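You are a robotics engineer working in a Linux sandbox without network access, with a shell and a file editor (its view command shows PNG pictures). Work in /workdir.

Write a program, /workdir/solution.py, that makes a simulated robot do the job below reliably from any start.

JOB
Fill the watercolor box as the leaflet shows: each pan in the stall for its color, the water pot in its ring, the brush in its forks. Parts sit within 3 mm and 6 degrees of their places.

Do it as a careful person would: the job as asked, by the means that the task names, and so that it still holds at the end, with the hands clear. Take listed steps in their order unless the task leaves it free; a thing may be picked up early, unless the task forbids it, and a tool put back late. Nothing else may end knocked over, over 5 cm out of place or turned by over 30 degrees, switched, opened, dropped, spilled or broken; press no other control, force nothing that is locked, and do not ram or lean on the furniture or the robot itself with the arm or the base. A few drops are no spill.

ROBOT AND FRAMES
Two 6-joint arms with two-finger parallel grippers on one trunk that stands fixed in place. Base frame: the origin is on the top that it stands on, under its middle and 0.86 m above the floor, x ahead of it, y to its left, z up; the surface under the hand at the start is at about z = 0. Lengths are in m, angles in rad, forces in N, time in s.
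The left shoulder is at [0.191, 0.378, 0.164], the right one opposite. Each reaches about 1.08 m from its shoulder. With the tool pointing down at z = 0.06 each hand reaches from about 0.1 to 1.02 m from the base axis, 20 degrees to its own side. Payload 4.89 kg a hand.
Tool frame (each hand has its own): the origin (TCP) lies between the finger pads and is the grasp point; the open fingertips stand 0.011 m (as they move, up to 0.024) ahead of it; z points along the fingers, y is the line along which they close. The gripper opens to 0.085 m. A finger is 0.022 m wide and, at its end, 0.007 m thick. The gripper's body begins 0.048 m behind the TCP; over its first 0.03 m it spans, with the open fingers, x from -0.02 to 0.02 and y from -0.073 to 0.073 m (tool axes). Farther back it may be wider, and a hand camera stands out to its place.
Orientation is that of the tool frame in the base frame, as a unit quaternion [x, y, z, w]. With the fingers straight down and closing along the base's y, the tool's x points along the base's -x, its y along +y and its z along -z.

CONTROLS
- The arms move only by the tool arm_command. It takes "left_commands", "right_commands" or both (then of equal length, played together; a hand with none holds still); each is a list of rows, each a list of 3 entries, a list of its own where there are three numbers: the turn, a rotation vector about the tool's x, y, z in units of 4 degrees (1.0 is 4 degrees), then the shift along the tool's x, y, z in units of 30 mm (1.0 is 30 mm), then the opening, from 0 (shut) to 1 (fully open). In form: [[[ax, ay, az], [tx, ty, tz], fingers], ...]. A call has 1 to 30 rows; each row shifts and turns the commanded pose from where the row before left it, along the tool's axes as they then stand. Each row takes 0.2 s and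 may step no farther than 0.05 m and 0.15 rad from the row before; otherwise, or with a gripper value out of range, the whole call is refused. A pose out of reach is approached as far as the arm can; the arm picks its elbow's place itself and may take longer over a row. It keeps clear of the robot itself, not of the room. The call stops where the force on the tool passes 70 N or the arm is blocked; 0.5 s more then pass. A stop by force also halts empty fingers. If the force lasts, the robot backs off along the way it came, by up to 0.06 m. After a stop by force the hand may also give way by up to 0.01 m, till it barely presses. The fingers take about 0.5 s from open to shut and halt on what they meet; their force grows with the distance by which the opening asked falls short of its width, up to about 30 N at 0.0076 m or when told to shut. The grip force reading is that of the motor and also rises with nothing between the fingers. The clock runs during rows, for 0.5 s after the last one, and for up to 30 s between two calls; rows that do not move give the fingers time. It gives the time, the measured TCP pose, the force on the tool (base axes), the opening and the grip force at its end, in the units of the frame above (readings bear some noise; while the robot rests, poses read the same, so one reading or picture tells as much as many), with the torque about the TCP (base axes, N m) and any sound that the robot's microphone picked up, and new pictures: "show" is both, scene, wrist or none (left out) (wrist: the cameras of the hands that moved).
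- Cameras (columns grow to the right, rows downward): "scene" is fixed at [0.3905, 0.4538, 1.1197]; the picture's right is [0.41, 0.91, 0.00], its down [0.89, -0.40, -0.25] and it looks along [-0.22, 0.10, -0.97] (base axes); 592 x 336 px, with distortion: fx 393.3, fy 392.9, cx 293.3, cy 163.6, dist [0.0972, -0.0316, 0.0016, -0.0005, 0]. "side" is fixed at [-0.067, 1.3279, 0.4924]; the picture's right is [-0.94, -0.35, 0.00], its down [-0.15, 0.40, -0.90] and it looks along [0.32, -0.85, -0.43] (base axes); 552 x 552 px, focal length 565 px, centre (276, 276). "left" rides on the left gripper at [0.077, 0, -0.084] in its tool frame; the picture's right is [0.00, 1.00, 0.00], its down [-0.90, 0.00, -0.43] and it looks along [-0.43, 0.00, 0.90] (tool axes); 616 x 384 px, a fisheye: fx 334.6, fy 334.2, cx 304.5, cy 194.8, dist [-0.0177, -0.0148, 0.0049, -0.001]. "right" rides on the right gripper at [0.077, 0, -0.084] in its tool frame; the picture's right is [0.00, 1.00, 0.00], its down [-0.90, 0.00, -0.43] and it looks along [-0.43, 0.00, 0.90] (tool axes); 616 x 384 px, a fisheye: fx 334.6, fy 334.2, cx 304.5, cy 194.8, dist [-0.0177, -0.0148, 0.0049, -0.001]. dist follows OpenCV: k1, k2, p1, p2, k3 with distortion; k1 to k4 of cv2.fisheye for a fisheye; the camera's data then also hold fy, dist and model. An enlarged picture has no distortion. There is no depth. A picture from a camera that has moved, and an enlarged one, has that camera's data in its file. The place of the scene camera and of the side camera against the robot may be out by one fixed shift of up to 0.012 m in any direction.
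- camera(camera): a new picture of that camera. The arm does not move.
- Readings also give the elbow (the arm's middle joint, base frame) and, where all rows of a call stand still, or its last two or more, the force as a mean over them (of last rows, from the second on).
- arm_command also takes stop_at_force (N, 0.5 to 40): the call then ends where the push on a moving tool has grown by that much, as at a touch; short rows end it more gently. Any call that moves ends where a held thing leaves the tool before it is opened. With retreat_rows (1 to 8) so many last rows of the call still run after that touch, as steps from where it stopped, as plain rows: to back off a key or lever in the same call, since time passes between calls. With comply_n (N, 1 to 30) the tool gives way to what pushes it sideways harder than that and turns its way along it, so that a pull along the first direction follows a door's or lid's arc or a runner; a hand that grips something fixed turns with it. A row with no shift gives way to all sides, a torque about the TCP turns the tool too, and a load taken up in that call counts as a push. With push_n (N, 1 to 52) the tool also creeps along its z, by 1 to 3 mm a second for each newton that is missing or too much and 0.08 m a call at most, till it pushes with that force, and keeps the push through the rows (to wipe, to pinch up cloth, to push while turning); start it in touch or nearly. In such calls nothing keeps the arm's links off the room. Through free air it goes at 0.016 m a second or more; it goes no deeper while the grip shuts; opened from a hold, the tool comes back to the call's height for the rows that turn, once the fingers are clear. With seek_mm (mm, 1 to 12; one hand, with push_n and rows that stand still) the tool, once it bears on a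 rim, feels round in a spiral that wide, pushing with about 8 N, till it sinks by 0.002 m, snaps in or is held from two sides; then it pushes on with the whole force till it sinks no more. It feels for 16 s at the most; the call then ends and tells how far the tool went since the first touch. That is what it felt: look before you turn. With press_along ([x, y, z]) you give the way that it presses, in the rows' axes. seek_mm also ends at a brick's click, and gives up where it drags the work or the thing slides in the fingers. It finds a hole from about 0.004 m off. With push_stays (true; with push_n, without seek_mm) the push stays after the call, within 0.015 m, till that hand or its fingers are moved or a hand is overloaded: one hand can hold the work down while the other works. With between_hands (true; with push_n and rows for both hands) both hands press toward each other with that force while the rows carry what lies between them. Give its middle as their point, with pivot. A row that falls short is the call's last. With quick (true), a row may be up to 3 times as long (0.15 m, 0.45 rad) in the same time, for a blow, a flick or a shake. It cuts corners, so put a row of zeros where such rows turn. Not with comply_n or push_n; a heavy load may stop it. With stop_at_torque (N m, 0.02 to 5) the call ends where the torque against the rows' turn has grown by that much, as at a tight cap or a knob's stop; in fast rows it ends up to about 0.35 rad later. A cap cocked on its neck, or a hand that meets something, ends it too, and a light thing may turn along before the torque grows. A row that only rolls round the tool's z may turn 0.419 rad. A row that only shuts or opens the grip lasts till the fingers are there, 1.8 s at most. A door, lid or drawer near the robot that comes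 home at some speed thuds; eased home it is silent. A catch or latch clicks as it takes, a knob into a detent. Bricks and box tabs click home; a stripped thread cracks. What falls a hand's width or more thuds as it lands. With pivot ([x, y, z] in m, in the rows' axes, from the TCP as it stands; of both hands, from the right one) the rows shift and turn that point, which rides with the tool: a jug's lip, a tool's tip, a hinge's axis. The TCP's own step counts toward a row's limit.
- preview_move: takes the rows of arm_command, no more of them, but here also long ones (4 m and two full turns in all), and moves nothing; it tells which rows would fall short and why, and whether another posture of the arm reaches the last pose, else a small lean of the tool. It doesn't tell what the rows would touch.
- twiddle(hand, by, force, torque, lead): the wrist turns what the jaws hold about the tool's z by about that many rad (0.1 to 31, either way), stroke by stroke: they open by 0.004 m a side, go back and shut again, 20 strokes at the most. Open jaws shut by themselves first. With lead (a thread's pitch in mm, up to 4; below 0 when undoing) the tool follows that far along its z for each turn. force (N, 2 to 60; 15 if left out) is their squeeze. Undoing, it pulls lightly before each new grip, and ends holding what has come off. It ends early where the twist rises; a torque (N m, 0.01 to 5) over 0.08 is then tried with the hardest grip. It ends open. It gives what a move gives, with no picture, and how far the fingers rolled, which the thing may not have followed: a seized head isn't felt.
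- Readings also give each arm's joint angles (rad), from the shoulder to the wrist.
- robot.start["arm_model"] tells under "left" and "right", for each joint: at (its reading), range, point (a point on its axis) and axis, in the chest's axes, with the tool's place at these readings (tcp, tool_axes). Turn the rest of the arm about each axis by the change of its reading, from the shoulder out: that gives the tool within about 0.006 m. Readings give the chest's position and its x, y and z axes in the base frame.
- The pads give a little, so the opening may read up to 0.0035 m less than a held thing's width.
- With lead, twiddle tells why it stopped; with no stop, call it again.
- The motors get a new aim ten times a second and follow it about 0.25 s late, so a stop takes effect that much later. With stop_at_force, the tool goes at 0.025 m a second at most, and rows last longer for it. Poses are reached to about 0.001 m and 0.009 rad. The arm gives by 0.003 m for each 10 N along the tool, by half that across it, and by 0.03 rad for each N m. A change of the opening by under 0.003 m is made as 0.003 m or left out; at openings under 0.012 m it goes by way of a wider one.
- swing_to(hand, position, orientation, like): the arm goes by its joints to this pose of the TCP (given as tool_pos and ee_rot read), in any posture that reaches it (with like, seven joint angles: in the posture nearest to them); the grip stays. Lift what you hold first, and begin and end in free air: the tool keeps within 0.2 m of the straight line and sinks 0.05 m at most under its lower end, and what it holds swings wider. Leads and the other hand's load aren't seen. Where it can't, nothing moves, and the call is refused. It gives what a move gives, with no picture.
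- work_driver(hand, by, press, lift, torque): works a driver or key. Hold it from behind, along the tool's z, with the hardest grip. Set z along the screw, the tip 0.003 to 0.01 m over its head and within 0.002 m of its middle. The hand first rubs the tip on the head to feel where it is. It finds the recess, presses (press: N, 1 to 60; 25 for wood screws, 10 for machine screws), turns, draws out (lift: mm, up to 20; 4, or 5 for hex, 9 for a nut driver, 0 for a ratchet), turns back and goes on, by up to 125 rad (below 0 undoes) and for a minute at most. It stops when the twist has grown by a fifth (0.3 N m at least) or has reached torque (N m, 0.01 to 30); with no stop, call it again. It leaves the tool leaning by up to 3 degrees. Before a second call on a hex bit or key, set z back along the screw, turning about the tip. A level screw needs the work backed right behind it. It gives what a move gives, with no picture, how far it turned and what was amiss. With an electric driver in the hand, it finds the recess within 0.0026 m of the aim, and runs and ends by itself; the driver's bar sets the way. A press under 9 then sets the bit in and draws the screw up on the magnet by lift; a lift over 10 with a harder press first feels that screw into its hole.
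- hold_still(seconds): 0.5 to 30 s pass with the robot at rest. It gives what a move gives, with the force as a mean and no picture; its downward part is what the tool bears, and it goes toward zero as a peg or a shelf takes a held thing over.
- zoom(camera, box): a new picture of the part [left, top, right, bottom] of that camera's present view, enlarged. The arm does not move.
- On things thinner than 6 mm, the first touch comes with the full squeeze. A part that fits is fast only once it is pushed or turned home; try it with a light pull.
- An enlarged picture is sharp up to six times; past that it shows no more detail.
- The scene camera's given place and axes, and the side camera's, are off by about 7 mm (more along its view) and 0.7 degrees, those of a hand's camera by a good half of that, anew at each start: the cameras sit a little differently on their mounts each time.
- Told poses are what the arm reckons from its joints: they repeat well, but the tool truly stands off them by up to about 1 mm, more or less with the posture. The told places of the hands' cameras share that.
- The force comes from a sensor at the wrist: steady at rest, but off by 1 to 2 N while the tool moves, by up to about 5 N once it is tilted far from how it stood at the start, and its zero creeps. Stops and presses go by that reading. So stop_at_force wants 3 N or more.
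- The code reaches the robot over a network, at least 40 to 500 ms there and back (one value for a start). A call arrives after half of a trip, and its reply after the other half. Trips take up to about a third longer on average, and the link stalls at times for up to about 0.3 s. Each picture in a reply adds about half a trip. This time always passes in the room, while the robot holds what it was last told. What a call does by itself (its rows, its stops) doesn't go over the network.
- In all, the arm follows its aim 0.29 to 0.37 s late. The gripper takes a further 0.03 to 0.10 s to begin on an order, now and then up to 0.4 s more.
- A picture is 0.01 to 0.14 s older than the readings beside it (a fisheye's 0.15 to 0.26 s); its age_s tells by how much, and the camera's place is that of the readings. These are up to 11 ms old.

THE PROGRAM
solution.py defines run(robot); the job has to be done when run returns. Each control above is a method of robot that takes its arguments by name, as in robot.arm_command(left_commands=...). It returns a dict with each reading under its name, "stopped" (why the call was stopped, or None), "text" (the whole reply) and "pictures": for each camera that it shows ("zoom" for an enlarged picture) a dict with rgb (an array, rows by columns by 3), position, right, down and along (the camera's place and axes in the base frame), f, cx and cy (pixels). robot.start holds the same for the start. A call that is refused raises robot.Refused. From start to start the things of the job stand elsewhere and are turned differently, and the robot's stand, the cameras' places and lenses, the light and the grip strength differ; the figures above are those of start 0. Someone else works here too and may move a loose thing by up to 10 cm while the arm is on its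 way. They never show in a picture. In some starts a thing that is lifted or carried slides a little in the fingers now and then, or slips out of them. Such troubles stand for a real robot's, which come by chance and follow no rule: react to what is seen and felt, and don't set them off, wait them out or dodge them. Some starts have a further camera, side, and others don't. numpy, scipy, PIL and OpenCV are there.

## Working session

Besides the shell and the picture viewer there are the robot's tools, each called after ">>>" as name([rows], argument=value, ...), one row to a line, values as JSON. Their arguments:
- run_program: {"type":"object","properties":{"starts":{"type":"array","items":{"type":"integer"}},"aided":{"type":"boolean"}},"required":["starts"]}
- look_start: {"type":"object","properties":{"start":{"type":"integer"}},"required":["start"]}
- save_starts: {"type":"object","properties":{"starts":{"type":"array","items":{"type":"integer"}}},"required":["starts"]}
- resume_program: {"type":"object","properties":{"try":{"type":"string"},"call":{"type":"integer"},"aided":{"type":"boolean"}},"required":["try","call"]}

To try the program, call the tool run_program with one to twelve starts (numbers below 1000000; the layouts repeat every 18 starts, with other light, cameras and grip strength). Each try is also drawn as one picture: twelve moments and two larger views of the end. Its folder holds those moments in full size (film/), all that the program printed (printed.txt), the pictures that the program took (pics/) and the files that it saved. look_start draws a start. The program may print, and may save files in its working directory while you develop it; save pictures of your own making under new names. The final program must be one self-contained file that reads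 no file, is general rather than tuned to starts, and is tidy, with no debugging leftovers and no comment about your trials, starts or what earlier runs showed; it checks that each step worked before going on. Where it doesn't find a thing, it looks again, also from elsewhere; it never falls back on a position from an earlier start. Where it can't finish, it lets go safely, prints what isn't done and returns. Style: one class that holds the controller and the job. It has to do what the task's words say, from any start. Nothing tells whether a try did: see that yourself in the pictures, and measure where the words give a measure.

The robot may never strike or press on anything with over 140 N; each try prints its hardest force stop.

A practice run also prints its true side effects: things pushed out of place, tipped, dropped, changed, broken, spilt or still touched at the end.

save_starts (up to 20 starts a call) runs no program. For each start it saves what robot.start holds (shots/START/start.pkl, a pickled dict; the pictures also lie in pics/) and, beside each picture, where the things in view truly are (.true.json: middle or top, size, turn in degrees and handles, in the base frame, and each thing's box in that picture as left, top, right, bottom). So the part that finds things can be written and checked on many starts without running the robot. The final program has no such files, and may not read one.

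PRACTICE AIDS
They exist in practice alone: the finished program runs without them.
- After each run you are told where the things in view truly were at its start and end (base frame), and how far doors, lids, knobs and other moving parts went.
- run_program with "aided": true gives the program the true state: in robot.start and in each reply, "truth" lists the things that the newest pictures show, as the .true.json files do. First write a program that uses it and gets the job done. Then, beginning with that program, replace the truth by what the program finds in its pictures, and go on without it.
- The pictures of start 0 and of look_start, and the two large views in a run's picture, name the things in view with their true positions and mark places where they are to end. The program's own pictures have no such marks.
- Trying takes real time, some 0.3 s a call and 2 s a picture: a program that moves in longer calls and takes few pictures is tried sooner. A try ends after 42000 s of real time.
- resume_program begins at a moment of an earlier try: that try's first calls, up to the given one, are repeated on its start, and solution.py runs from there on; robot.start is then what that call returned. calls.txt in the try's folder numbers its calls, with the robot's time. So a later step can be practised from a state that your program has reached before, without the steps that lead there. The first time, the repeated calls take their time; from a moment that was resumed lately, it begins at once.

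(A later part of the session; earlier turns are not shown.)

```bash
cd /workdir && sed -n 830,1180p job.py; cat devrun.py
```

```text
        height, found = self.box[2, 3] + 0.01, []
        for hull in self.patches(part, view, white):
            flat = np.float32(self.on_level(view, hull, height)[:, :2] / MM)
            moments = cv2.moments(flat)
            if not (part.kind.area[0] < moments["m00"] < part.kind.area[1] and self.inside(view, hull, 2).all()):
                continue
            middle = np.divide((moments["m10"], moments["m01"]), moments["m00"])
            _, (length, breadth), bearing = cv2.minAreaRect(flat)
            bearing += 90 * (length < breadth)
            # Where the brush lies on a red pan, only the patch's longest span is its own.
            if part.kind is BRUSH and min(length, breadth) > 16:
                start, end = max(itertools.combinations(flat, 2), key=lambda ends: np.linalg.norm(ends[0] - ends[1]))
                middle, bearing = (start + end) / 2, np.degrees(np.arctan2(*(end - start)[::-1]))
            spot = pose((*MM * middle, height)) @ spin(z=bearing)
            if (clearance((spot @ pose(axes=MM * np.eye(3)))[None, None], [self.box @ BOARD], 0.15)[0] < 1
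                    and not hidden(self.eye(view), spot[None, :3, 3], view.blocks)[0]):
                found.append((moments["m00"], spot))
        return [spot for _, spot in sorted(found, key=lambda pair: -pair[0])[:8]]

    def guesses(self, part, view):
        """The poses in which a part would show as a patch of the view, each with its rank."""
        kind, things = part.kind, self.obstacles(part)[0][2:]
        for white in (False, True) if kind is PAN else (False,):
            for spot in self.spots(part, view, white):
                pixel = self.project(view, spot[None, :3, 3])
                on_things = hidden(self.eye(view), spot[None, :3, 3] - 0.01 * UP, things)[0]
                for ground, (rank, rest) in itertools.product((-4, 6, 16) if on_things else (-4,), enumerate(kind.rests)):
                    half = apply(rest @ kind.body, CUBE)[:, 2].max()
                    where = raised(spot, MM * ground - 0.01 + half) @ rest
                    marks = self.shown(part, view, where)
                    if white or (kind is POT and where[2, 2] < 0.4):
                        marks = where[None, :3, 3] + half * UP
                    if len(marks) and not (white and where[2, 2] > -0.5):
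                        yield rank, pose(self.on_level(view, pixel, marks[:, 2].mean())[0] - marks.mean(0)) @ where

    def detect(self, part, views):
        """The pose of a part that best explains the views, and its score."""
        guesses = [guess for view in views for guess in self.guesses(part, view)]
        fits = []
        for rank in range(len(part.kind.rests)):
            for guess in (where for its_rank, where in guesses if its_rank == rank):
                showing = [view for view in views if self.inside(view, self.project(view, guess[None, :3, 3]))[0]]
                if showing:
                    where, score = self.fit_part(part, guess, showing)
                    fits.append((where, score * (1 if len(showing) > 1 else 0.7)))
            if best(fits)[1] > (0.8 if rank > 3 else 0.92):
                break
        return best(fits)

    def find_box(self):
        """Looks for the box ahead of the arm, then from all sides to tune the camera."""
        sightings = []
        for bearing in (25, -10, 60, -45, 95, -80):
            area = apply(pose((*self.base[:2], FLOOR_HEIGHT)) @ spin(z=bearing), rectangle((90, 390), (-160, 160)))
            for view in self.inspect(area, 0.4, 1):
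                where, score = self.spot_box(view)
                sightings += [(view, where)] * int(score > 0.7)
            if sightings:
                break
        else:
            raise RuntimeError("the box isn't in sight")
        self.shift_box(levelled(sightings[0][1], FLOOR_HEIGHT))
        for view in self.inspect(apply(self.box, rectangle((-70, 165), (-115, 115))), 0.3, 7):
            where, score = self.spot_box(view)
            sightings += [(view, where)] * int(score > 0.7)
        self.calibrate(sightings)
        lid = apply(self.box, MM * np.array([[(x, y, 0) for x in (70, 80, 150) for y in range(-100, 101, 10)]]))
        whites = np.concatenate([self.sample(view.rgb, pixels)[self.inside(view, pixels)]
                                 for view, _ in sightings for pixels in [self.project(view, lid)]])
        self.white = np.median(whites.mean(1))
        self.cast = np.median(self.chroma(whites[whites.max(1) < max(240, np.quantile(whites.max(1), 0.1) + 1)]), 0)

    def surveys(self, *first):
        """Wide views of these spots, then of the board and what lies round it."""
        for spot in [*first, *apply(self.box, SURVEYED)]:
            yield self.inspect(spot + rectangle((-160, 160), (-140, 140)), 0.38)

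    def take_stock(self):
        """Finds roughly where the loose parts lie."""
        loose = [part for part in self.parts if not part.done]
        scores = {part.name: 0.45 for part in loose}
        for part in loose:
            part.pose = None
        for count, views in enumerate(self.surveys(), 1):
            for part in loose:
                if scores[part.name] < (0.8 if count <= 2 else 0.5):
                    part.pose, scores[part.name] = best([(part.pose, scores[part.name]), self.detect(part, views)])
            if count >= 2 and all(part.pose is not None for part in loose):
                return

    @staticmethod
    def surround(part, where, margin):
        """Points that a picture has to hold to show a part at this pose with a margin."""
        return (apply(where @ part.kind.body, CUBE)[:, None] + margin * CUBE * (1, 1, 0.2)).reshape(-1, 3)

    def level(self, part, sighting):
        """Refits a part that seems to lie flat on the table, the board or the box's floor."""
        corners = apply(np.linalg.inv(self.box) @ part.pose @ part.kind.body, CUBE)
        low = np.sort(corners[:, 2])[:4]
        ground = min((-12 * MM, -4 * MM, 0), key=lambda height: abs(height - low.mean()))
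        if np.ptp(low) < 4 * MM and abs(ground - low.mean()) < 2 * MM:
            upward = unit(part.pose[2, :3] * (np.abs(part.pose[2, :3]) > 0.9))
            flat = part.pose @ pose(axes=turn(np.cross(upward, part.pose[2, :3])))
            spread = np.r_[0.002 - 0.0018 * np.abs(upward), 0.003 + 0.1 * np.abs(upward)]
            where, score = self.fit_part(part, raised(flat, ground - low.mean()), sighting.views, (1, 0.5), spread)
            if score > sighting.score - 0.12:
                part.pose = where

    def measure(self, part, guess):
        """A part's pose as close views from two sides show it."""
        views = self.inspect(self.surround(part, guess, 20 * MM), 0.2, 2, guess[:3, 1] * (part.kind is BRUSH))
        where, score = best(self.fit_part(part, guess, views, reaches) for reaches in (REACHES, REACHES[3:]))
        if score < 0.8:
            where, score = best([(where, score), self.detect(part, views)])
        if part.kind is BRUSH:
            where = where @ spin(y=np.degrees(np.arctan2(where[2, 0], where[2, 2])))
        return SimpleNamespace(pose=where, score=score, views=views)

    def locate(self, part):
        """Measures a part, searching for it if it isn't where it was; notes if it is in place."""
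        last_seen = [] if part.pose is None else [part.pose]
        part.pose = None
        guesses = (self.detect(part, views) for views in self.surveys(*[where[:3, 3] for where in last_seen]))
        sightings = []
        for guess in itertools.chain(last_seen, (where for where, score in guesses if score > 0.35)):
            sightings.append(self.measure(part, guess))
            if sightings[-1].score > 0.78 - 0.04 * len(sightings):
                break
        sighting = max(sightings, key=lambda seen: seen.score, default=None)
        if sighting is None or sighting.score < 0.5:
            raise RuntimeError("it isn't in sight")
        part.pose, part.done = sighting.pose, self.seated(part, sighting.pose)
        self.level(part, sighting)

    def seated(self, part, where):
        """Whether a part at this pose is in its place, with no corner riding on anything."""
        error = np.linalg.inv(self.box @ part.seat) @ where
        rise = (apply(error @ part.kind.body, CUBE) - apply(part.kind.body, CUBE) @ np.diag(UP))[:, 2].max()
        return (np.linalg.norm(error[:2, 3]) < 2.6 * MM and rise < 2.7 * MM
                and apart(part.kind.alike, error)[1].min() < np.radians(10))

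    # ------------------------------------------------------------------ planning

    @staticmethod
    def hover(tools):
        """The poses from which the open fingers come straight down round a part."""
        jaws = tools[..., :3, 1]
        above = tools.copy()
        above[..., :3, 3] += HOVER * unit(UP - jaws * jaws[..., 2:])
        return above

    def strain(self, part, where, gap, wanted=True):
        """For each wanted grasp of a part at this pose: how risky it is, and the tool's pose.

        The fingers stand open by the gap on either side. What can't be done is infinitely risky.
        """
        grasps = part.kind.grasps
        tools = (where @ part.kind.alike)[:, None] @ grasps.tools
        risk = np.where(wanted & (tools[..., 2, 2] < -0.45) & (np.abs(tools[..., 2, 1]) < 0.6), 0.0, np.inf)
        left = np.isfinite(risk)
        leeway = self.leeway(tools[left])
        risk[left] += np.where(leeway > 0, 2 * np.maximum(0, 1 - leeway / 0.02) ** 2, np.inf)
        for width in np.unique(grasps.widths):
            hand = self.hand(width + 2 * gap)
            for blocks in (hand[:2], hand[2:]):
                left = np.isfinite(risk) & (grasps.widths == width)
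                share = clearance(tools[left][:, None] @ blocks, *self.obstacles(part))
                risk[left] += np.where(share > 0.1, 4 * (1 - share) ** 2, np.inf)
            left = np.isfinite(risk) & (grasps.widths == width)
            risk[left] += 3 * (1 - clearance(tools[left][:, None] @ hand, self.box @ SURROUNDINGS, 15 * MM))
        left = np.isfinite(risk)
        eyes = unit((tools[left] @ CAMERA)[:, :3, 3] - where[:3, 3])
        risk[left] += (np.where(self.leeway(self.hover(tools[left])) > 0, 0, np.inf) + 1.5 * (1 - eyes[:, 2])
                       + 1.5 * (1 + tools[left][:, 2, 2]) + 0.1 * self.travel(tools[left]))
        choice, each = risk.argmin(0), np.arange(len(grasps.tools))
        return risk[choice, each], tools[choice, each]

    def resting_places(self, part, rest):
        """Poses on free spots of the board where a part can be set down to be taken anew."""
        height = -4 * MM - apply(rest @ part.kind.body, CUBE)[:, 2].min()
        spots = self.box @ np.array([pose((MM * x, MM * side * y, height))
                                     for x in (50, 75, 100) for y in range(160, 250, 20) for side in (-1, 1)])
        others = [other.pose @ other.kind.body for other in self.parts
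                  if other is not part and other.pose is not None]
        free = clearance(spots[:, None] @ block((-9, 9), (-9, 9), (-9, 9)), [*others, *self.box @ FIXTURES[2:4]], 0.06)
        spot = spots[np.argmax(free - 0.5 * np.linalg.norm(spots[:, :3, 3] - part.pose[:3, 3], axis=1))]
        return [spot @ spin(z=yaw) @ rest for yaw in range(0, 360, 360 if part.kind is POT else 30)]

    def plans(self, part, picks, drop, rest):
        """Rated plans that take a part to its seat, or that first set it down in this way."""
        grasps = part.kind.grasps
        seat = raised(self.box @ part.seat, drop)
        to_seat = self.strain(part, seat, 1.7 * MM)

        def options(placing, extra, final):
            for gap, risk, tools in picks:
                total = grasps.poor + risk + placing[0] + extra + (gap < 5 * MM)
                index = total.argmin()
                yield SimpleNamespace(take=tools[index], put=placing[1][index], gap=gap,
                                      width=grasps.widths[index], final=final), -total[index]

        plans = list(options(to_seat, 0, True))
        if best(plans)[1] < -7 and np.isfinite(to_seat[0]).any():
            for goal in self.resting_places(part, rest):
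                onward = (grasps.poor + to_seat[0] + self.strain(part, goal, 6 * MM, np.isfinite(to_seat[0]))[0]).min()
                if np.isfinite(onward):
                    plans += options(self.strain(part, goal, 1.7 * MM, np.isfinite(picks[-1][1])), 1 + 0.7 * onward, False)
        return plans

    def plan(self, part):
        """The best grasp to bring a part to its seat, or else to a place where it lies better."""
        picks = [(gap, *self.strain(part, part.pose, gap)) for gap in (6 * MM, 2.5 * MM)]
        if np.isfinite(picks[-1][1]).any():
            for drop, rest in itertools.product((part.kind.drop, 8 * MM, 15 * MM), (spin(), spin(x=90))):
                plan, rating = best(self.plans(part, picks, drop, rest))
                if np.isfinite(rating):
                    return plan
        raise RuntimeError("there is no way to take it")

    # ------------------------------------------------------------------ the job

    def pick(self, part):
        """Takes a part and lifts it; returns the plan that it was taken by."""
        plan = self.plan(part)
        self.width = plan.width + 2 * plan.gap
        self.go(self.hover(plan.take))
        found, score = self.fit_part(part, part.pose, [self.look(self.surround(part, part.pose, 10 * MM))], REACHES[2:],
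                                     (0.0007, 0.0007, 0.0003, 0.02, 0.02, 0.02))
        if score < 0.45:
            raise RuntimeError("it isn't where it was")
        take = found @ np.linalg.inv(part.pose) @ plan.take
        plan.grasp = np.linalg.inv(part.pose) @ plan.take
        part.pose = found
        self.move([self.hover(take)])
        if not self.move([take], stride=0.004, stop_at_force=6) and apart(take, self.tool())[0] > 2 * MM:
            raise RuntimeError("the fingers met something on the way down")
        hold = np.linalg.inv(plan.grasp)
        hold[:3, 3] = (np.linalg.inv(self.tool()) @ part.pose)[:3, 3] * (1, 0, 1) + (0, self.off_centre, 0)
        self.held = SimpleNamespace(part=part, pose=hold, width=plan.width, origin=take)
        self.grip(max(0, plan.width - 8 * MM))
        self.move([self.hover(take)], stride=0.01)
        return plan

    def measure_hold(self, part):
        """Measures how the held part sits in the fingers, in which it may have slid or turned."""
        views, jaws = [self.look(self.surround(part, part.pose, 15 * MM))], np.abs(self.held.pose[1, :3])
        firm, slid, turned = (
            self.fit_part(part, part.pose, views, reaches, np.r_[shift * (1 - jaws) + 0.0005 * jaws, 0.012 + twist * jaws])
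            for reaches, shift, twist in ((REACHES[2:], 0.0012, 0.01), (REACHES, 0.003, 0.01), (REACHES, 0.004, 0.15)))
        found, score = best([firm, (slid[0], slid[1] - 0.03), (turned[0], turned[1] - 0.15)])
        if score > 0.4:
            self.held.pose = np.linalg.inv(self.tool()) @ found
            self.off_centre += 0.4 * (self.held.pose[1, 3] - self.off_centre)
        part.pose = self.tool() @ self.held.pose

    def track_box(self):
        """Follows small shifts of the box; tells whether it is still there."""
        box, score = self.fit(self.box, self.box_outline, [self.look(apply(self.box, RIM))], (2, 1, 0.5),
                              (0.0007, 0.0007, 0.0003, 0.002, 0.002, 0.004))
        if score > 0.5:
            self.shift_box(levelled(box, self.box[2, 3]))
        return score > 0.3

    def shift_box(self, box):
        for part in self.parts:
            if part.done:
                part.pose = box @ np.linalg.inv(self.box) @ part.pose
        self.box = box

    def place(self, part, plan):
        """Sets the held part down as planned and lets go."""
        goal = np.linalg.inv(self.box) @ plan.put @ np.linalg.inv(plan.grasp)
        self.go(raised(plan.put, HOVER))
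        self.measure_hold(part)
        if plan.final and not self.track_box():
            self.go(self.hover(self.held.origin))
            self.set_down(self.held.origin)
            self.find_box()
            raise RuntimeError("the box isn't where it was")
        self.set_down(self.box @ goal @ np.linalg.inv(self.held.pose), plan.final)

    def set_down(self, put, into_seat=False):
        """Lowers the load gently, to this pose of the tool or to a touch, and lets go."""
        self.move([raised(put, HOVER * 0.8), raised(put, 10 * MM)], stride=0.004, stop_at_force=4)
        self.move([put], stride=0.002, stop_at_force=4)
        if into_seat and 2 * MM < (self.tool() - put)[2, 3] < 10 * MM:
            self.command([np.eye(4)] * 3, push_n=6, seek_mm=4, press_along=(-self.tool()[2, :3]).tolist())
        self.let_go()

    def let_go(self):
        """Opens the fingers a little and lifts them clear."""
        self.held = None
        self.grip(self.state["left_opening"] + 3.4 * MM)
        self.move([self.hover(self.tool())], stride=0.008)

    def retreat(self):
        """After a mishap: sets down whatever is between the fingers and lifts them clear."""
        self.held = None
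        self.grip(self.width)
        if self.state["left_opening"] > self.width + 2.5 * MM:
            self.move([raised(self.tool(), 10 * MM - self.tool()[2, 3])], stride=0.004, stop_at_force=4)
            self.let_go()
        elif self.room(self.tool()[None])[0] < 1:
            self.move([self.hover(self.tool())], stride=0.008)

    def fill(self, part):
        """Brings a part to its seat, beginning anew after each mishap."""
        for _ in range(ATTEMPTS):
            try:
                self.locate(part)
                if part.done:
                    return
                self.place(part, self.pick(part))
            except RuntimeError as mishap:
                print(f"{part.name}: {mishap}")
                self.retreat()

    def review(self):
        """Looks over the filled box; a part that doesn't show in its seat is no longer done."""
        views = self.inspect(apply(self.box, RIM), 0.22)
        for part in self.parts:
            if part.done:
                where, score = self.fit_part(part, part.pose, views, REACHES[2:], (0.002,) * 3 + (0.05,) * 3)
                part.done = score > 0.6 and self.seated(part, where)

    def work(self):
        idle = self.tool("right")
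        self.move([raised(idle, 0.06), pose(self.base * (1, -1, 1) + (0.32, 0.12, 0.18), idle[:3, :3])], "right")
        self.find_box()
        self.take_stock()
        for last in (False, False, True):
            for part in self.parts:
                if not part.done:
                    self.fill(part)
            if not last:
                self.review()
            if all(part.done for part in self.parts):
                return

    def run(self):
        try:
            self.work()
        except (RuntimeError, self.robot.Refused) as trouble:
            print(f"Stopped: {trouble}")
            self.retreat()
        left = [part.name for part in self.parts if not part.done]
        print(f"Not in place: {', '.join(left)}." if left else "The box is filled.")


def run(robot):
    Job(robot).run()
"""dev wrapper: logs what Job does"""
import sys,pickle,time,traceback
sys.path.insert(0,'/workdir')
import job
from job import *
np.set_printoptions(precision=2,suppress=True,linewidth=200)
def d6(A,B):
    "B relative to A: shift in base axes (mm), turn in base axes (deg)"
    return np.r_[(B[:3,3]-A[:3,3])*1000,np.degrees(Rotation.from_matrix(B[:3,:3]@A[:3,:3].T).as_rotvec())].round(1)
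def yl(T): return np.round([np.degrees(np.arctan2(-T[0,1],T[1,1])),np.degrees(np.arccos(-T[2,2]))*np.sign(T[2,0])])
FAULT=0
CAP=800
class Proxy:
    def __init__(s,r): s.r=r; s.start=r.start; s.n=0; s.Refused=r.Refused
    def __getattr__(s,k):
        f=getattr(s.r,k)
        def g(*a,**kw):
            s.n+=1
            if s.n>CAP: raise ValueError('call cap')
            return f(*a,**kw)
        return g
class Dev(Job):
    depth=0
    def __init__(s,robot):
        s.out=open('dev.txt','w'); s.log=[]; s.last=[]; s.drops={}; s.rng=np.random.default_rng(int(robot.start['pictures']['left']['rgb'].sum())); Job.__init__(s,Proxy(robot))
    def say(s,*a): print('[%d %.0fs]'%(s.robot.n,s.state['time_s']),*a,file=s.out,flush=True)
    def view(s,p):
        v=Job.view(s,p); v.n=s.robot.n; return v
    def rec(s,tag,part,views,guess,res):
        s.log.append(dict(tag=tag,n=s.robot.n,part=part and part.name,views=[{k:x for k,x in vars(v).items() if k not in('rgb','labels','grain')} for v in views],guess=guess,res=res,box=s.box,fix=s.camera_fix,cast=s.cast,white=s.white,parts=[(p.pose,p.done) for p in s.parts]))
    def fit_part(s,part,guess,views,*a):
        r=Job.fit_part(s,part,guess,views,*a); s.last.append(r); s.lastv=views
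        if not s.depth:
            s.say('  fit',sys._getframe(1).f_code.co_name,[v.n for v in views],'%.2f'%r[1],(r[0][:3,3]*1000).round(1),d6(guess,r[0])); s.rec(sys._getframe(1).f_code.co_name,part,views,guess,r)
        return r
    def fit(s,guess,outline,views,*a):
        r=Job.fit(s,guess,outline,views,*a)
        if outline==s.box_outline and sys._getframe(1).f_code.co_name!='<genexpr>':
            s.say('  box',[v.n for v in views],'%.2f'%r[1],d6(guess,r[0])); s.rec('box',None,views,guess,r)
        return r
    def spot_box(s,v):
        r=Job.spot_box(s,v); s.say('spot',yl(s.tool()),'%.2f'%r[1],r[0][:3,3]*1000); s.rec('spot',None,[v],None,r); return r
    def find_box(s):
        Job.find_box(s); s.say('BOX',s.box[:3,3]*1000,d6(np.eye(4),s.box)[3:],'fix',d6(np.eye(4),s.camera_fix),s.cast)
    def detect(s,part,views):
        s.depth+=1; r=Job.detect(s,part,views); s.depth-=1
        s.rec('detect',part,views,None,r)
        if r[1]>.35: s.say('  detect',part.name,[v.n for v in views],'%.2f'%r[1],(r[0][:3,3]*1000).round(),'up %.2f'%r[0][2,2])
        return r
    def plan(s,part):
        p=Job.plan(s,part); s.say('PLAN',part.name,'direct' if p.final else 'STAGE',round(p.width*1000),p.gap*1000,yl(p.take),yl(p.put),(p.take[:3,3]*1000).round(),(p.put[:3,3]*1000).round()); return p
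    def review(s):
        Job.review(s); s.say('REVIEW',[p.name for p in s.parts if not p.done])
    def retreat(s):
        s.say('MISHAP',sys.exc_info()[1]); Job.retreat(s)
    def seated(s,part,T):
        r=Job.seated(s,part,T); o=d6(s.box@part.seat,T)
        if np.linalg.norm(o[:3])<30: s.say(('SEATED' if r else 'NOT-SEATED')+('-r' if sys._getframe(1).f_code.co_name=='review' else ''),part.name,o[:3],'up',np.degrees(T[2,:2]),'yaw',np.degrees(T[1,0]).round(1))
        return r
    def move(s,poses,hand='left',**kw):
        ok=None
        try: ok=Job.move(s,poses,hand,**kw); return ok
        finally:
            if not ok or 'stop_at_force' in kw: s.say('  move' if ok else '  MOVE-SHORT',sys._getframe(1).f_code.co_name,d6(poses[-1],s.tool(hand)),'F',s.state['left_force'],'open',s.state['left_opening'],s.state['stopped'] or '', '' if ok else (s.state['left_joint angles'], yl(poses[-1]), poses[-1][:3,3]*1000, [l for l in s.state['text'].split('\n') if ': [' not in l and not l.startswith(('time_s','left_op','left_gr','right_op','right_gr'))]))
    def measure(s,part,guess):
        s.depth+=1; r=Job.measure(s,part,guess); s.depth-=1
        s.say('  MEASURE',part.name,[v.n for v in r.views],'%.2f'%r.score,(r.pose[:3,3]*1000).round(1),'up %.2f'%r.pose[2,2]); s.rec('measure',part,r.views,guess,(r.pose,r.score)); return r
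    def measure_hold(s,part):
        g=part.pose; s.depth+=1; s.last=[]; Job.measure_hold(s,part); s.depth-=1; T=s.tool()[:3,:3].T; o=d6(g,part.pose)
        s.say('  HOLD',np.round([r[1] for r in s.last],2),np.r_[T@o[:3],T@o[3:]].round(1)); s.rec('measure_hold',part,s.lastv,g,(part.pose,max(r[1] for r in s.last)))
    def command(s,steps,hand='left',**o):
        if FAULT and s.held and not o and len(steps)>7 and sys._getframe(3).f_code.co_name=='go' and s.drops.get(s.held.part.name,0)<(3 if s.held.part.kind is POT else 1) and s.rng.random()<(1 if s.held.part.kind is not PAN else FAULT):
            s.drops[s.held.part.name]=s.drops.get(s.held.part.name,0)+1
            k=min(22,int(len(steps)*s.rng.uniform(.4,.9))); w=s.width/FULLY_OPEN
            rows=[[(Rotation.from_matrix(t[:3,:3]).as_rotvec()/np.radians(4)).tolist(),(t[:3,3]/.03).tolist(),w+.25*(i>=k)] for i,t in enumerate(steps[:k+3])]
            s.state=s.robot.arm_command(left_commands=rows+[[[0,0,0],[0,0,0],w+.25]]*2+[[[0,0,0],[0,0,0],w]]*3); s.say('INJECT',s.held.part.name,(s.tool()[:3,3]*1000).round()); steps=[np.eye(4)]
        T=s.tool(); Job.command(s,steps,hand,**o)
        if 'seek_mm' in o: s.say('  SEEK',d6(T,s.tool()),s.state['left_force'],s.state['stopped'],[l for l in s.state['text'].split('\n') if ': [' not in l and not l.startswith(('time_s','left_op','left_gr','right_op','right_gr'))])
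    def grip(s,w):
        Job.grip(s,w); s.say('  grip %.1f -> %.1f'%(w*1000,s.state['left_opening']*1000),s.state['left_grasp_force'],s.state['left_force'])
def run(robot,only=None):
    J=Dev(robot); t=time.time()
    try: J.run()
    except Exception: traceback.print_exc(file=sys.stdout)
    pickle.dump(J.log,open('log.pkl','wb'))
    print('END',[p.name for p in J.parts if not p.done],'%.0fs real, %.0fs cpu'%(time.time()-t,time.process_time()))
```

```bash
cd /workdir && for f in rp.py d1.py bench.py bench2.py p1.py c4.py pv.py t_seek.py; do echo "#### $f"; cat $f; done; ls runs | tail -30
```

```text
#### rp.py
"""replay tools: R=Run('013_start6'); J,part,views,e=R.get(n,tag)"""
from dev import *
import glob,json
from devrun import d6,yl
class Run:
    def __init__(s,name):
        s.d='/workdir/runs/'+name; s.name=name; s.log=pickle.load(open(s.d+'/log.pkl','rb'))
        z=[int(l.split()[0]) for l in open(s.d+'/calls.txt') if l.split()[-1]=='zoom']
        s.pic=dict(zip(z,sorted(glob.glob(s.d+'/pics/*zoom.png'),key=lambda f:int(f.split('/')[-1].split('_')[0]))))
        s.J=Job(SimpleNamespace(start=start(0))); s.J.state=dict(s.J.state)
    def view(s,v):
        rgb=cv2.imread(s.pic[v['n']])[...,::-1].astype(np.float32)
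        return SimpleNamespace(rgb=cv2.GaussianBlur(rgb,(0,0),1.0),labels=None,**{'grain':None,**v})
    def load(s,e):
        J=s.J; J.box,J.camera_fix,J.cast=e['box'],e['fix'],e['cast']; J.white=e.get('white') or {'0':166,'6':236,'9':205,'14':166,'17':199}[s.name.split('start')[1]]
        for p,(T,d) in zip(J.parts,e['parts']): p.pose,p.done=T,d
        return J,next((p for p in J.parts if p.name==e['part']),None),[s.view(v) for v in e['views']],e
    def get(s,n,tag=None,part=None):
        return s.load(next(e for e in s.log if e['n']==n and tag in(None,e['tag']) and part in(None,e['part'])))
def over(J,p,v,T,size=400,pad=1.25):
    u=J.project(v,apply(T@p.kind.body,CUBE));c=(u.max(0)+u.min(0))/2;h=np.ptp(u,axis=0).max()/2*pad
    k=size/(2*h); M=np.array([[k,0,size/2-k*c[0]],[0,k,size/2-k*c[1]]])
    im=cv2.warpAffine(v.rgb,M,(size,size),flags=cv2.INTER_CUBIC); im=(255*(im.clip(0,255)/255)**.7).astype('uint8')
    o=J.part_outline(p,v,T); m=J.edges(v,T,o,.6*MM); f=lambda x:tuple(np.int32((x*k+M[:,2])*16))
    for pts,n,cue in o:
        for x in J.project(v,apply(T,pts)): cv2.circle(im,f(x),22,(255,0,255),-1,cv2.LINE_AA,4)
    for x in m.pixels: cv2.circle(im,f(x),16,(0,255,0),-1,cv2.LINE_AA,4)
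    cv2.putText(im,'%d %.2f'%(v.n,m.hits/max(m.tried,1)),(4,16),0,.5,(255,255,0),1)
    return im
#### d1.py
"d1.py run:start/n/part ... detect on logged views"
from rp import *
import sys,os,time
from multiprocessing import Pool
def work(a):
    s,n,name=a.split('/'); R=Run('%s_start%s'%tuple(s.split(':')))
    e=next(e for e in R.log if e['n']>=int(n) and len(e['views'])>1); J,_,vs,e=R.load(e); p=next(p for p in J.parts if p.name.startswith(name)); p.pose=None; p.done=False
    t=time.time(); T,sc=J.detect(p,vs)
    if T is None: return a+' none',[]
    return '%s %s %.2f credit %.2f %s up %.2f %.0fs'%(a,[v.n for v in vs],sc,J.credit(p,T,vs),(T[:3,3]*1000).round(),T[2,2],time.time()-t),[over(J,p,v,T,225,1.3) for v in vs[:2]]
if __name__=='__main__':
    O=Pool(2).map(work,sys.argv[1:],1); ims=sum([o[1] for o in O],[])
    for o in O: print(o[0])
    while len(ims)%8: ims.append(ims[0]*0)
    cv2.imwrite('viz/a.png',np.vstack([np.hstack(ims[i:i+8]) for i in range(0,len(ims),8)])[...,::-1])
#### bench.py
"""re-fit logged views. kinds: box (post-place), hand, board"""
from rp import *
import sys,os
from multiprocessing import Pool
def tilt(T): return np.degrees(np.arccos(np.clip(abs(T[2,2]),0,1)))
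def work(name):
    R=Run(name); out=[]; seen=set()
    for e in R.log:
        key=(e['n'],e['tag'])
        if e['part'] is None or key in seen or e['tag'] not in('<genexpr>','measure_hold','refit','measure'): continue
        seen.add(key)
        if not any(k in e['part'] for k in WHAT): continue
        J,p,vs,e=R.load(e); p.pose=e['guess']
        if e['tag']=='measure_hold':
            if 'hand' not in MODE: continue
            T=vs[0].camera@np.linalg.inv(CAMERA); jaws=np.abs((np.linalg.inv(T)@p.pose)[1,:3])
            a=J.fit_part(p,p.pose,vs,REACHES,np.r_[0.003-0.0025*jaws,0.012+0.005*jaws])
            b=J.fit_part(p,p.pose,vs,REACHES,np.r_[0.004-0.0035*jaws,0.012+0.15*jaws])
            f=lambda X:np.r_[T[:3,:3].T@d6(p.pose,X)[:3],T[:3,:3].T@d6(p.pose,X)[3:]].round(1)
            out.append(('hand',name[-3:],e['n'],p.name[:6],a[1],f(a[0]),b[1],f(b[0])))
        elif e['res'][1]>.4:
            near=apart(J.box@p.seat,p.pose)[0]<.01
            if ('box' if near else 'board') not in MODE: continue
            rs=[J.fit_part(p,p.pose,vs,r) for r in(REACHES,REACHES[3:])]
            T,s=best(rs); S=np.linalg.inv(J.box@p.seat)@T
            if near: out.append(('box',name[-3:],e['n'],p.name[:6],s,np.r_[S[:3,3]*1000,np.degrees(S[::2,1] if 'brush' in WHAT else S[:2,2])].round(1),np.degrees(np.arccos(S[1,1])) if 'brush' in WHAT else tilt(T),np.round([r[1] for r in rs],2)))
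            else: out.append(('board',name[-3:],e['n'],p.name[:6],s,np.r_[T[2,3]*1000,np.degrees(T[:2,2])].round(1),tilt(T),np.round([r[1] for r in rs],2)))
    return out
MODE=sys.argv[1].split(','); WHAT=sys.argv[2].split(',')
if __name__=='__main__':
    names=[os.path.basename(d) for g in (sys.argv[3:] or ['015']) for d in sorted(glob.glob('runs/%s_*'%g))]
    O=sum(Pool(2).map(work,names),[])
    q=lambda x:np.quantile(x,[0,.05,.5,.9,.97,1]).round(2)
    B=[o for o in O if o[0]=='box']
    if B:
        print('box',len(B),'score',q([o[4] for o in B]),'tilt',q([o[6] for o in B]),'z',q([o[5][2] for o in B]))
        for o in sorted(B,key=lambda o:-o[6])[:7]: print('  ',*o[1:4],'%.2f'%o[4],o[5],o[7])
    B=[o for o in O if o[0]=='board' and abs(o[5][0]-{'pan':16,'pot':25,'brush':13}[WHAT[0]])<1.1]
    if B: print('board',len(B),'score',q([o[4] for o in B]),'tilt',q([o[6] for o in B]))
    B=[o for o in O if o[0]=='hand']
    if B:
        print('hand',len(B),'score',q([o[4] for o in B]),'gain',q([o[6]-o[4] for o in B]),'rot',q([abs(o[7][4]) for o in B]))
        print('   x',q([o[5][0] for o in B]),'z',q([o[5][2] for o in B]))
        for o in sorted(B,key=lambda o:-abs(o[7][4]))[:7]: print('  ',*o[1:4],'%.2f'%o[4],o[5][:3],'%.2f'%o[6],o[7])
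#### bench2.py
"""re-run survey detects; true = near the first good close fit"""
from rp import *
import sys,os
from multiprocessing import Pool
def work(name):
    R=Run(name); out=[]; truth={}
    for e in R.log:
        if e['tag']=='<genexpr>' and e['res'][1]>.75: truth.setdefault(e['part'],e['res'][0])
    n0=min(e['n'] for e in R.log if e['tag']=='<genexpr>')
    for n in sorted({e['n'] for e in R.log if e['tag']=='detect' and e['n']<n0}):
        J,p,vs,e=R.get(n,'detect'); t=time.time()
        for p in J.parts: p.pose=None
        for p in J.parts:
            T,s=J.detect(p,vs); G=truth.get(p.name)
            d=np.linalg.norm(T[:3,3]-G[:3,3])*1000 if T is not None and G is not None else 999
            vis=G is not None and all(J.inside(v,J.project(v,G[None,:3,3]),30)[0] for v in vs)
            a=np.degrees(apart(G@p.kind.alike,T)[1].min()) if d<15 and p.kind is not BRUSH else np.degrees(np.arccos(T[:3,1]@G[:3,1])) if d<15 else 0
            out.append((name[-3:],n,p.name,round(s,2),round(d,1),round(a),vis,None if T is None else (T[:3,3]*1000).round()))
    return out
if __name__=='__main__':
    names=[os.path.basename(d) for g in sys.argv[1:] for d in sorted(glob.glob('runs/%s*'%g))]
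    O=sum(Pool(2).map(work,names),[])
    G=[o for o in O if o[4]<15]; print('true',len(G),np.quantile([o[3] for o in G],[0,.03,.1,.25,.5]))
    for o in sorted(G,key=lambda o:o[3])[:6]+[o for o in G if o[4]>5 or o[5]>35]: print('  ',*o)
    F=[o for o in O if o[4]>=15]; print('false')
    for o in sorted(F,key=lambda o:-o[3])[:12]: print('  ',*o)
    print('missed',[o[:4] for o in F if o[6]])
#### p1.py
from dev import *
import sys
R=pickle.load(open('viz/Ra.pkl','rb'))+pickle.load(open('viz/Rb.pkl','rb'))
def yl(T):
    z=T[:3,2];return np.degrees(np.arctan2(-T[0,1],T[1,1])),np.degrees(np.arcsin(T[2,0]))
def layout(k):
    J=Job(SimpleNamespace(start=start(k)));J.box=pose((.23065,.52,.012))
    J.fit_part=lambda p,g,*a:(g,1)
    for p in J.parts:
        r=[x for x in R if x[0]==k and x[1]==p.name]
        if r: p.pose=r[0][4]; J.level(p,SimpleNamespace(views=[],score=1))
    return J
def at(J,T,w): J.state=dict(J.state,left_tool_pos=T[:3,3],left_ee_rot=Rotation.from_matrix(T[:3,:3]).as_quat(),left_opening=w)
if __name__=='__main__':
  for k in map(int,sys.argv[2:]):
    J=layout(k);n=0;t0=time.time();worst=0
    for p in J.parts:
        if p.pose is None: continue
        for i in range(4):
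            t=time.time()
            try: pl=J.plan(p)
            except RuntimeError as e: print(k,p.name,e,p.pose[:3,3]);break
            at(J,J.hover(pl.take),pl.width);J.held=SimpleNamespace(part=p,pose=np.linalg.inv(pl.take)@p.pose)
            r=J.route(raised(pl.put,HOVER));J.held=None
            tot=0;n+=1
            if sys.argv[1]=='v' or r is None or tot>7 or not pl.final: print(k,p.name[:6],(p.pose[:3,3]*1000).round(),'direct' if pl.final else 'STAGE',pl.width,pl.gap,np.round(yl(pl.take)),np.round(yl(pl.put)),'NOROUTE' if r is None else round(r[:,2,3].max()-r[0,2,3],2),'%.1fs'%(time.time()-t))
            p.pose=pl.put@np.linalg.inv(pl.take)@p.pose;at(J,raised(pl.put,HOVER),pl.width)
            if pl.final: p.done=True;p.pose=J.box@p.seat;break
    print(k,'moves',n,'%.0fs'%(time.time()-t0))
#### c4.py
from rp import *
import sys,os
ims=[]
for a in sys.argv[2:]:
    s,n,*k=a.split('/'); R=Run(os.path.basename(glob.glob('runs/*_start'+s)[-1]))
    E=[e for e in R.log if e['n']==int(n) and e['part']]
    for i in (map(int,k[0]) if k else range(len(E))):
        J,p,vs,e=R.load(E[i]); print(a,e['tag'],'%.2f'%e['res'][1],d6(J.box@p.seat,e['res'][0]))
        for v in vs: ims.append(over(J,p,v,e['res'][0],int(sys.argv[1]),1.1))
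while len(ims)%4: ims.append(ims[0]*0)
cv2.imwrite('viz/a.png',np.vstack([np.hstack(ims[i:i+4]) for i in range(0,len(ims),4)])[...,::-1])
#### pv.py
"pv.py H run/n,n,n ... -> viz/a.png"
from rp import *
import sys,os
H=int(sys.argv[1]); ims=[]
for a in sys.argv[2:]:
    s,ns=a.split('/'); d=glob.glob('runs/%s*_start%s'%(tuple(s.split(':')) if ':' in s else ('',s)))[-1]
    z=[int(l.split()[0]) for l in open(d+'/calls.txt') if l.split()[-1]=='zoom']; pic=dict(zip(z,sorted(glob.glob(d+'/pics/*zoom.png'),key=lambda f:int(f.split('/')[-1].split('_')[0]))))
    for n in ns.split(','):
        n=min(k for k in z if k>=int(n)); im=cv2.imread(pic[n]); im=cv2.resize(im,(int(im.shape[1]*H/im.shape[0]),H),interpolation=cv2.INTER_AREA); cv2.putText(im,'%s/%d'%(s,n),(4,16),0,.55,(0,255,255),2); ims.append(im)
rows=[[]]
for im in ims:
    if sum(i.shape[1] for i in rows[-1])+im.shape[1]>1800: rows.append([])
    rows[-1].append(im)
W=max(sum(i.shape[1] for i in r) for r in rows)
cv2.imwrite('viz/a.png',np.vstack([np.pad(np.hstack(r),((0,0),(0,W-sum(i.shape[1] for i in r)),(0,0))) for r in rows]))
#### t_seek.py

def work(s):
    idle = s.tool("right")
    s.move([raised(idle, 0.06), pose(s.base * (1, -1, 1) + (0.32, 0.12, 0.18), idle[:3, :3])], "right")
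    s.find_box(); s.take_stock(); p=s.parts[10]
    mh=Dev.measure_hold
    for k,r in enumerate((1.0,1.5,2.0,1.0,2.5,1.5)):
        a=s.rng.uniform(0,6.3)
        def bad(s,part):
            mh(s,part); s.held.pose=pose((r*MM*np.cos(a),r*MM*np.sin(a),0))@s.held.pose; s.say('ERR',r,round(a,1))
        Dev.measure_hold=bad
        try:
            s.locate(p); p.done=False; s.place(p,s.pick(p))
        except RuntimeError: s.retreat()
    s.locate(p)
Dev.work=work
015_start105
015_start106
015_start109
015_start110
015_start111
015_start112
015_start113
015_start115
016_start122
016_start128
016_start133
016_start134
016_start140
016_start143
017_start200
017_start201
017_start202
017_start203
017_start204
017_start205
017_start206
017_start207
017_start208
017_start209
017_start210
017_start211
018_start0
018_start11
018_start3
018_start9
```

```bash
cd /workdir && export OMP_NUM_THREADS=1 OPENBLAS_NUM_THREADS=1 && time python bench.py box,hand,board pan 017 && time python bench.py box,hand,board pot 017 && time python bench.py box,hand,board brush 017
```

```text
box 121 score [0.43 0.93 1.   1.   1.   1.  ] tilt [0.09 0.21 0.79 1.91 2.43 4.76] z [-1.1 -0.6  0.   0.3  0.6  0.9]
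   211 69 orange 0.89 [-0.1  1.  -0.1 -1.4 -4.6] [0.89 0.78]
   202 224 brown  0.89 [ 0.3  0.2  0.7 -3.8 -0.2] [0.89 0.78]
   204 174 teal p 0.98 [ 0.  -0.3  0.2 -0.5  2.5] [0.98 0.89]
   202 341 yellow 0.43 [-0.3  0.3 -0.1 -0.5 -2.4] [0.43 0.43]
   202 145 yellow 0.97 [-0.2 -0.3 -0.2 -0.2  2.4] [0.93 0.97]
   203 168 black  0.97 [-0.2  0.   0.3 -0.6 -2.1] [0.97 0.97]
   206 162 black  1.00 [-1.   0.6 -0.6 -0.3 -2.1] [1. 1.]
board 100 score [0.77 0.96 1.   1.   1.   1.  ] tilt [ 0.08  0.17  0.63  1.34  3.   22.54]
hand 131 score [0.35 0.41 0.54 0.6  0.6  0.6 ] gain [-0.21 -0.11  0.    0.01  0.03  0.21] rot [ 0.    0.    0.5   5.2  13.42 14.  ]
   x [-1.9 -1.2  0.4  1.5  1.8  2.9] z [-2.2  -1.2  -0.1   0.9   1.91  2.7 ]
   209 179 teal p 0.54 [ 0.5 -0.6 -0.4] 0.38 [ -3.8  -0.4   4.2  -0.2 -14.    0.2]
   207 216 teal p 0.56 [ 0.5  0.1 -0.4] 0.45 [ -3.7  -0.2   4.    0.  -13.7  -0.3]
   202 178 teal p 0.54 [ 2.  -0.7 -0.2] 0.43 [ -2.3  -0.3   4.2  -0.1 -13.6   0.3]
   206 216 green  0.56 [ 1.  -0.3  0.7] 0.55 [  0.4  -0.3  -0.6   0.  -13.6  -0.2]
   205 413 teal p 0.57 [ 2.9  0.3 -1.2] 0.46 [ -0.9   0.    2.6   0.2 -13.4  -0.5]
   204 207 green  0.57 [0.9 0.4 0.8] 0.56 [ 3.7  0.7 -0.9  0.2 13.2  0.1]
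   204 102 red pa 0.60 [0.6 0.6 1.9] 0.51 [ -1.4   0.5   3.2   0.  -11.5  -0.1]
box 12 score [0.91 0.92 0.95 0.96 0.97 0.97] tilt [ 0.22  0.4   0.85  1.32  9.48 13.48] z [0.5  0.55 0.85 1.48 3.51 4.5 ]
   209 273 water  0.91 [0.7 1.1 4.5 9.4 9.5] [0.91 0.91]
   203 291 water  0.96 [-0.3  0.7  1.3 -0.9 -1. ] [0.96 0.95]
   211 292 water  0.94 [-0.2 -0.3  1.1 -1.1 -0.4] [0.94 0.94]
   200 291 water  0.96 [-0.4 -0.1  1.5 -0.8 -0.8] [0.96 0.96]
   210 260 water  0.95 [-0.2  0.9  0.9 -0.7 -0.8] [0.95 0.94]
   208 259 water  0.95 [-0.7  0.7  0.8 -0.6 -0.7] [0.95 0.95]
   205 506 water  0.95 [-0.1  0.2  1.  -0.6 -0.5] [0.95 0.95]
board 6 score [0.83 0.84 0.88 0.93 0.94 0.95] tilt [0.19 0.21 0.39 0.65 0.66 0.67]
hand 12 score [0.49 0.49 0.53 0.55 0.56 0.56] gain [-0. -0.  0.  0.  0.  0.] rot [0.   0.   0.1  0.3  0.43 0.5 ]
   x [-0.8  -0.69 -0.05  1.28  1.5   1.6 ] z [-1.1  -0.82  0.25  0.68  0.83  0.9 ]
   208 250 water  0.53 [ 0.2  0.4 -0.2] 0.53 [ 0.2  0.4 -0.2 -0.1 -0.5 -0. ]
   202 295 water  0.52 [ 0.7 -0.2  0.5] 0.52 [ 0.7 -0.2  0.4  0.2 -0.3  0.2]
   210 251 water  0.56 [-0.3 -0.7  0.2] 0.56 [-0.3 -0.7  0.3  0.4  0.3  0.1]
   209 264 water  0.53 [ 1.6 -0.7  0.3] 0.53 [ 1.6 -0.8  0.3  0.  -0.2  0. ]
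   201 286 water  0.55 [-0.4  0.1 -0.5] 0.55 [-0.4  0.1 -0.5 -0.2  0.1 -0.1]
   203 282 water  0.56 [-0.5 -0.8  0.7] 0.56 [-0.5 -0.8  0.7  0.2  0.1  0.1]
   204 249 water  0.49 [ 1.1 -0.1  0.9] 0.49 [ 1.1 -0.1  0.9  0.1 -0.1  0.1]
box 27 score [0.82 0.84 0.91 0.95 0.95 0.96] tilt [0.27 0.97 2.8  3.41 3.48 3.51] z [-0.6  -0.57  1.6   2.08  2.22  2.3 ]
   208 295 brush 0.92 [-0.2 -1.7  1.7  0.1 -3.5] [0.92 0.91]
   208 324 brush 0.91 [-0.1 -1.9  1.7  0.1 -3.5] [0.91 0.91]
   208 314 brush 0.92 [-0.1 -1.6  2.3  0.  -3.5] [0.92 0.92]
   208 329 brush 0.82 [-0.1 -1.5  1.9  0.1 -3.4] [0.82 0.82]
   208 334 brush 0.91 [-0.2 -1.8  1.7  0.1 -3.4] [0.9  0.91]
   208 300 brush 0.82 [ 0.  -1.6  2.2  0.1 -3.3] [0.82 0.8 ]
   208 285 brush 0.91 [-0.3 -1.7  2.2  0.  -3.3] [0.91 0.91]
board 9 score [0.88 0.89 0.92 0.95 0.96 0.97] tilt [0.6  1.09 3.09 6.25 8.84 9.95]
hand 11 score [0.42 0.43 0.53 0.54 0.54 0.55] gain [-0.03 -0.02  0.    0.01  0.01  0.01] rot [0.4  0.4  0.7  0.9  0.97 1.  ]
   x [-2.3  -2.1  -1.   -0.7  -0.35 -0.2 ] z [0.4  0.4  1.3  1.8  2.01 2.1 ]
   207 322 brush 0.54 [-1.  -1.2  2.1] 0.55 [-0.5 -1.2  1.8  0.  -1.   0. ]
   208 271 brush 0.53 [-0.7 -0.2  0.6] 0.50 [-1.2 -0.2  1.  -0.   0.9  0. ]
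   202 316 brush 0.53 [-0.8 -1.2  0.4] 0.51 [-0.7 -1.2  0.1  0.   0.8  0.1]
   206 279 brush 0.42 [-2.3  1.3  1.4] 0.43 [-2.1  1.4  1.2  0.1  0.8  0.8]
   200 303 brush 0.45 [-0.2  1.4  0.4] 0.45 [-1.2  1.5  1.4  0.   0.7  0.3]
   203 303 brush 0.55 [-1.1  0.6  1.7] 0.55 [-1.1  0.6  1.8  0.  -0.7  0.2]
   210 272 brush 0.52 [-1.2 -0.1  1.3] 0.53 [-0.9 -0.1  1.1  0.  -0.7  0.3]
real	0m35.404s
user	1m2.807s
sys	0m1.240s

real	0m10.528s
user	0m18.588s
sys	0m0.379s

real	0m5.831s
user	0m8.017s
sys	0m0.458s
```

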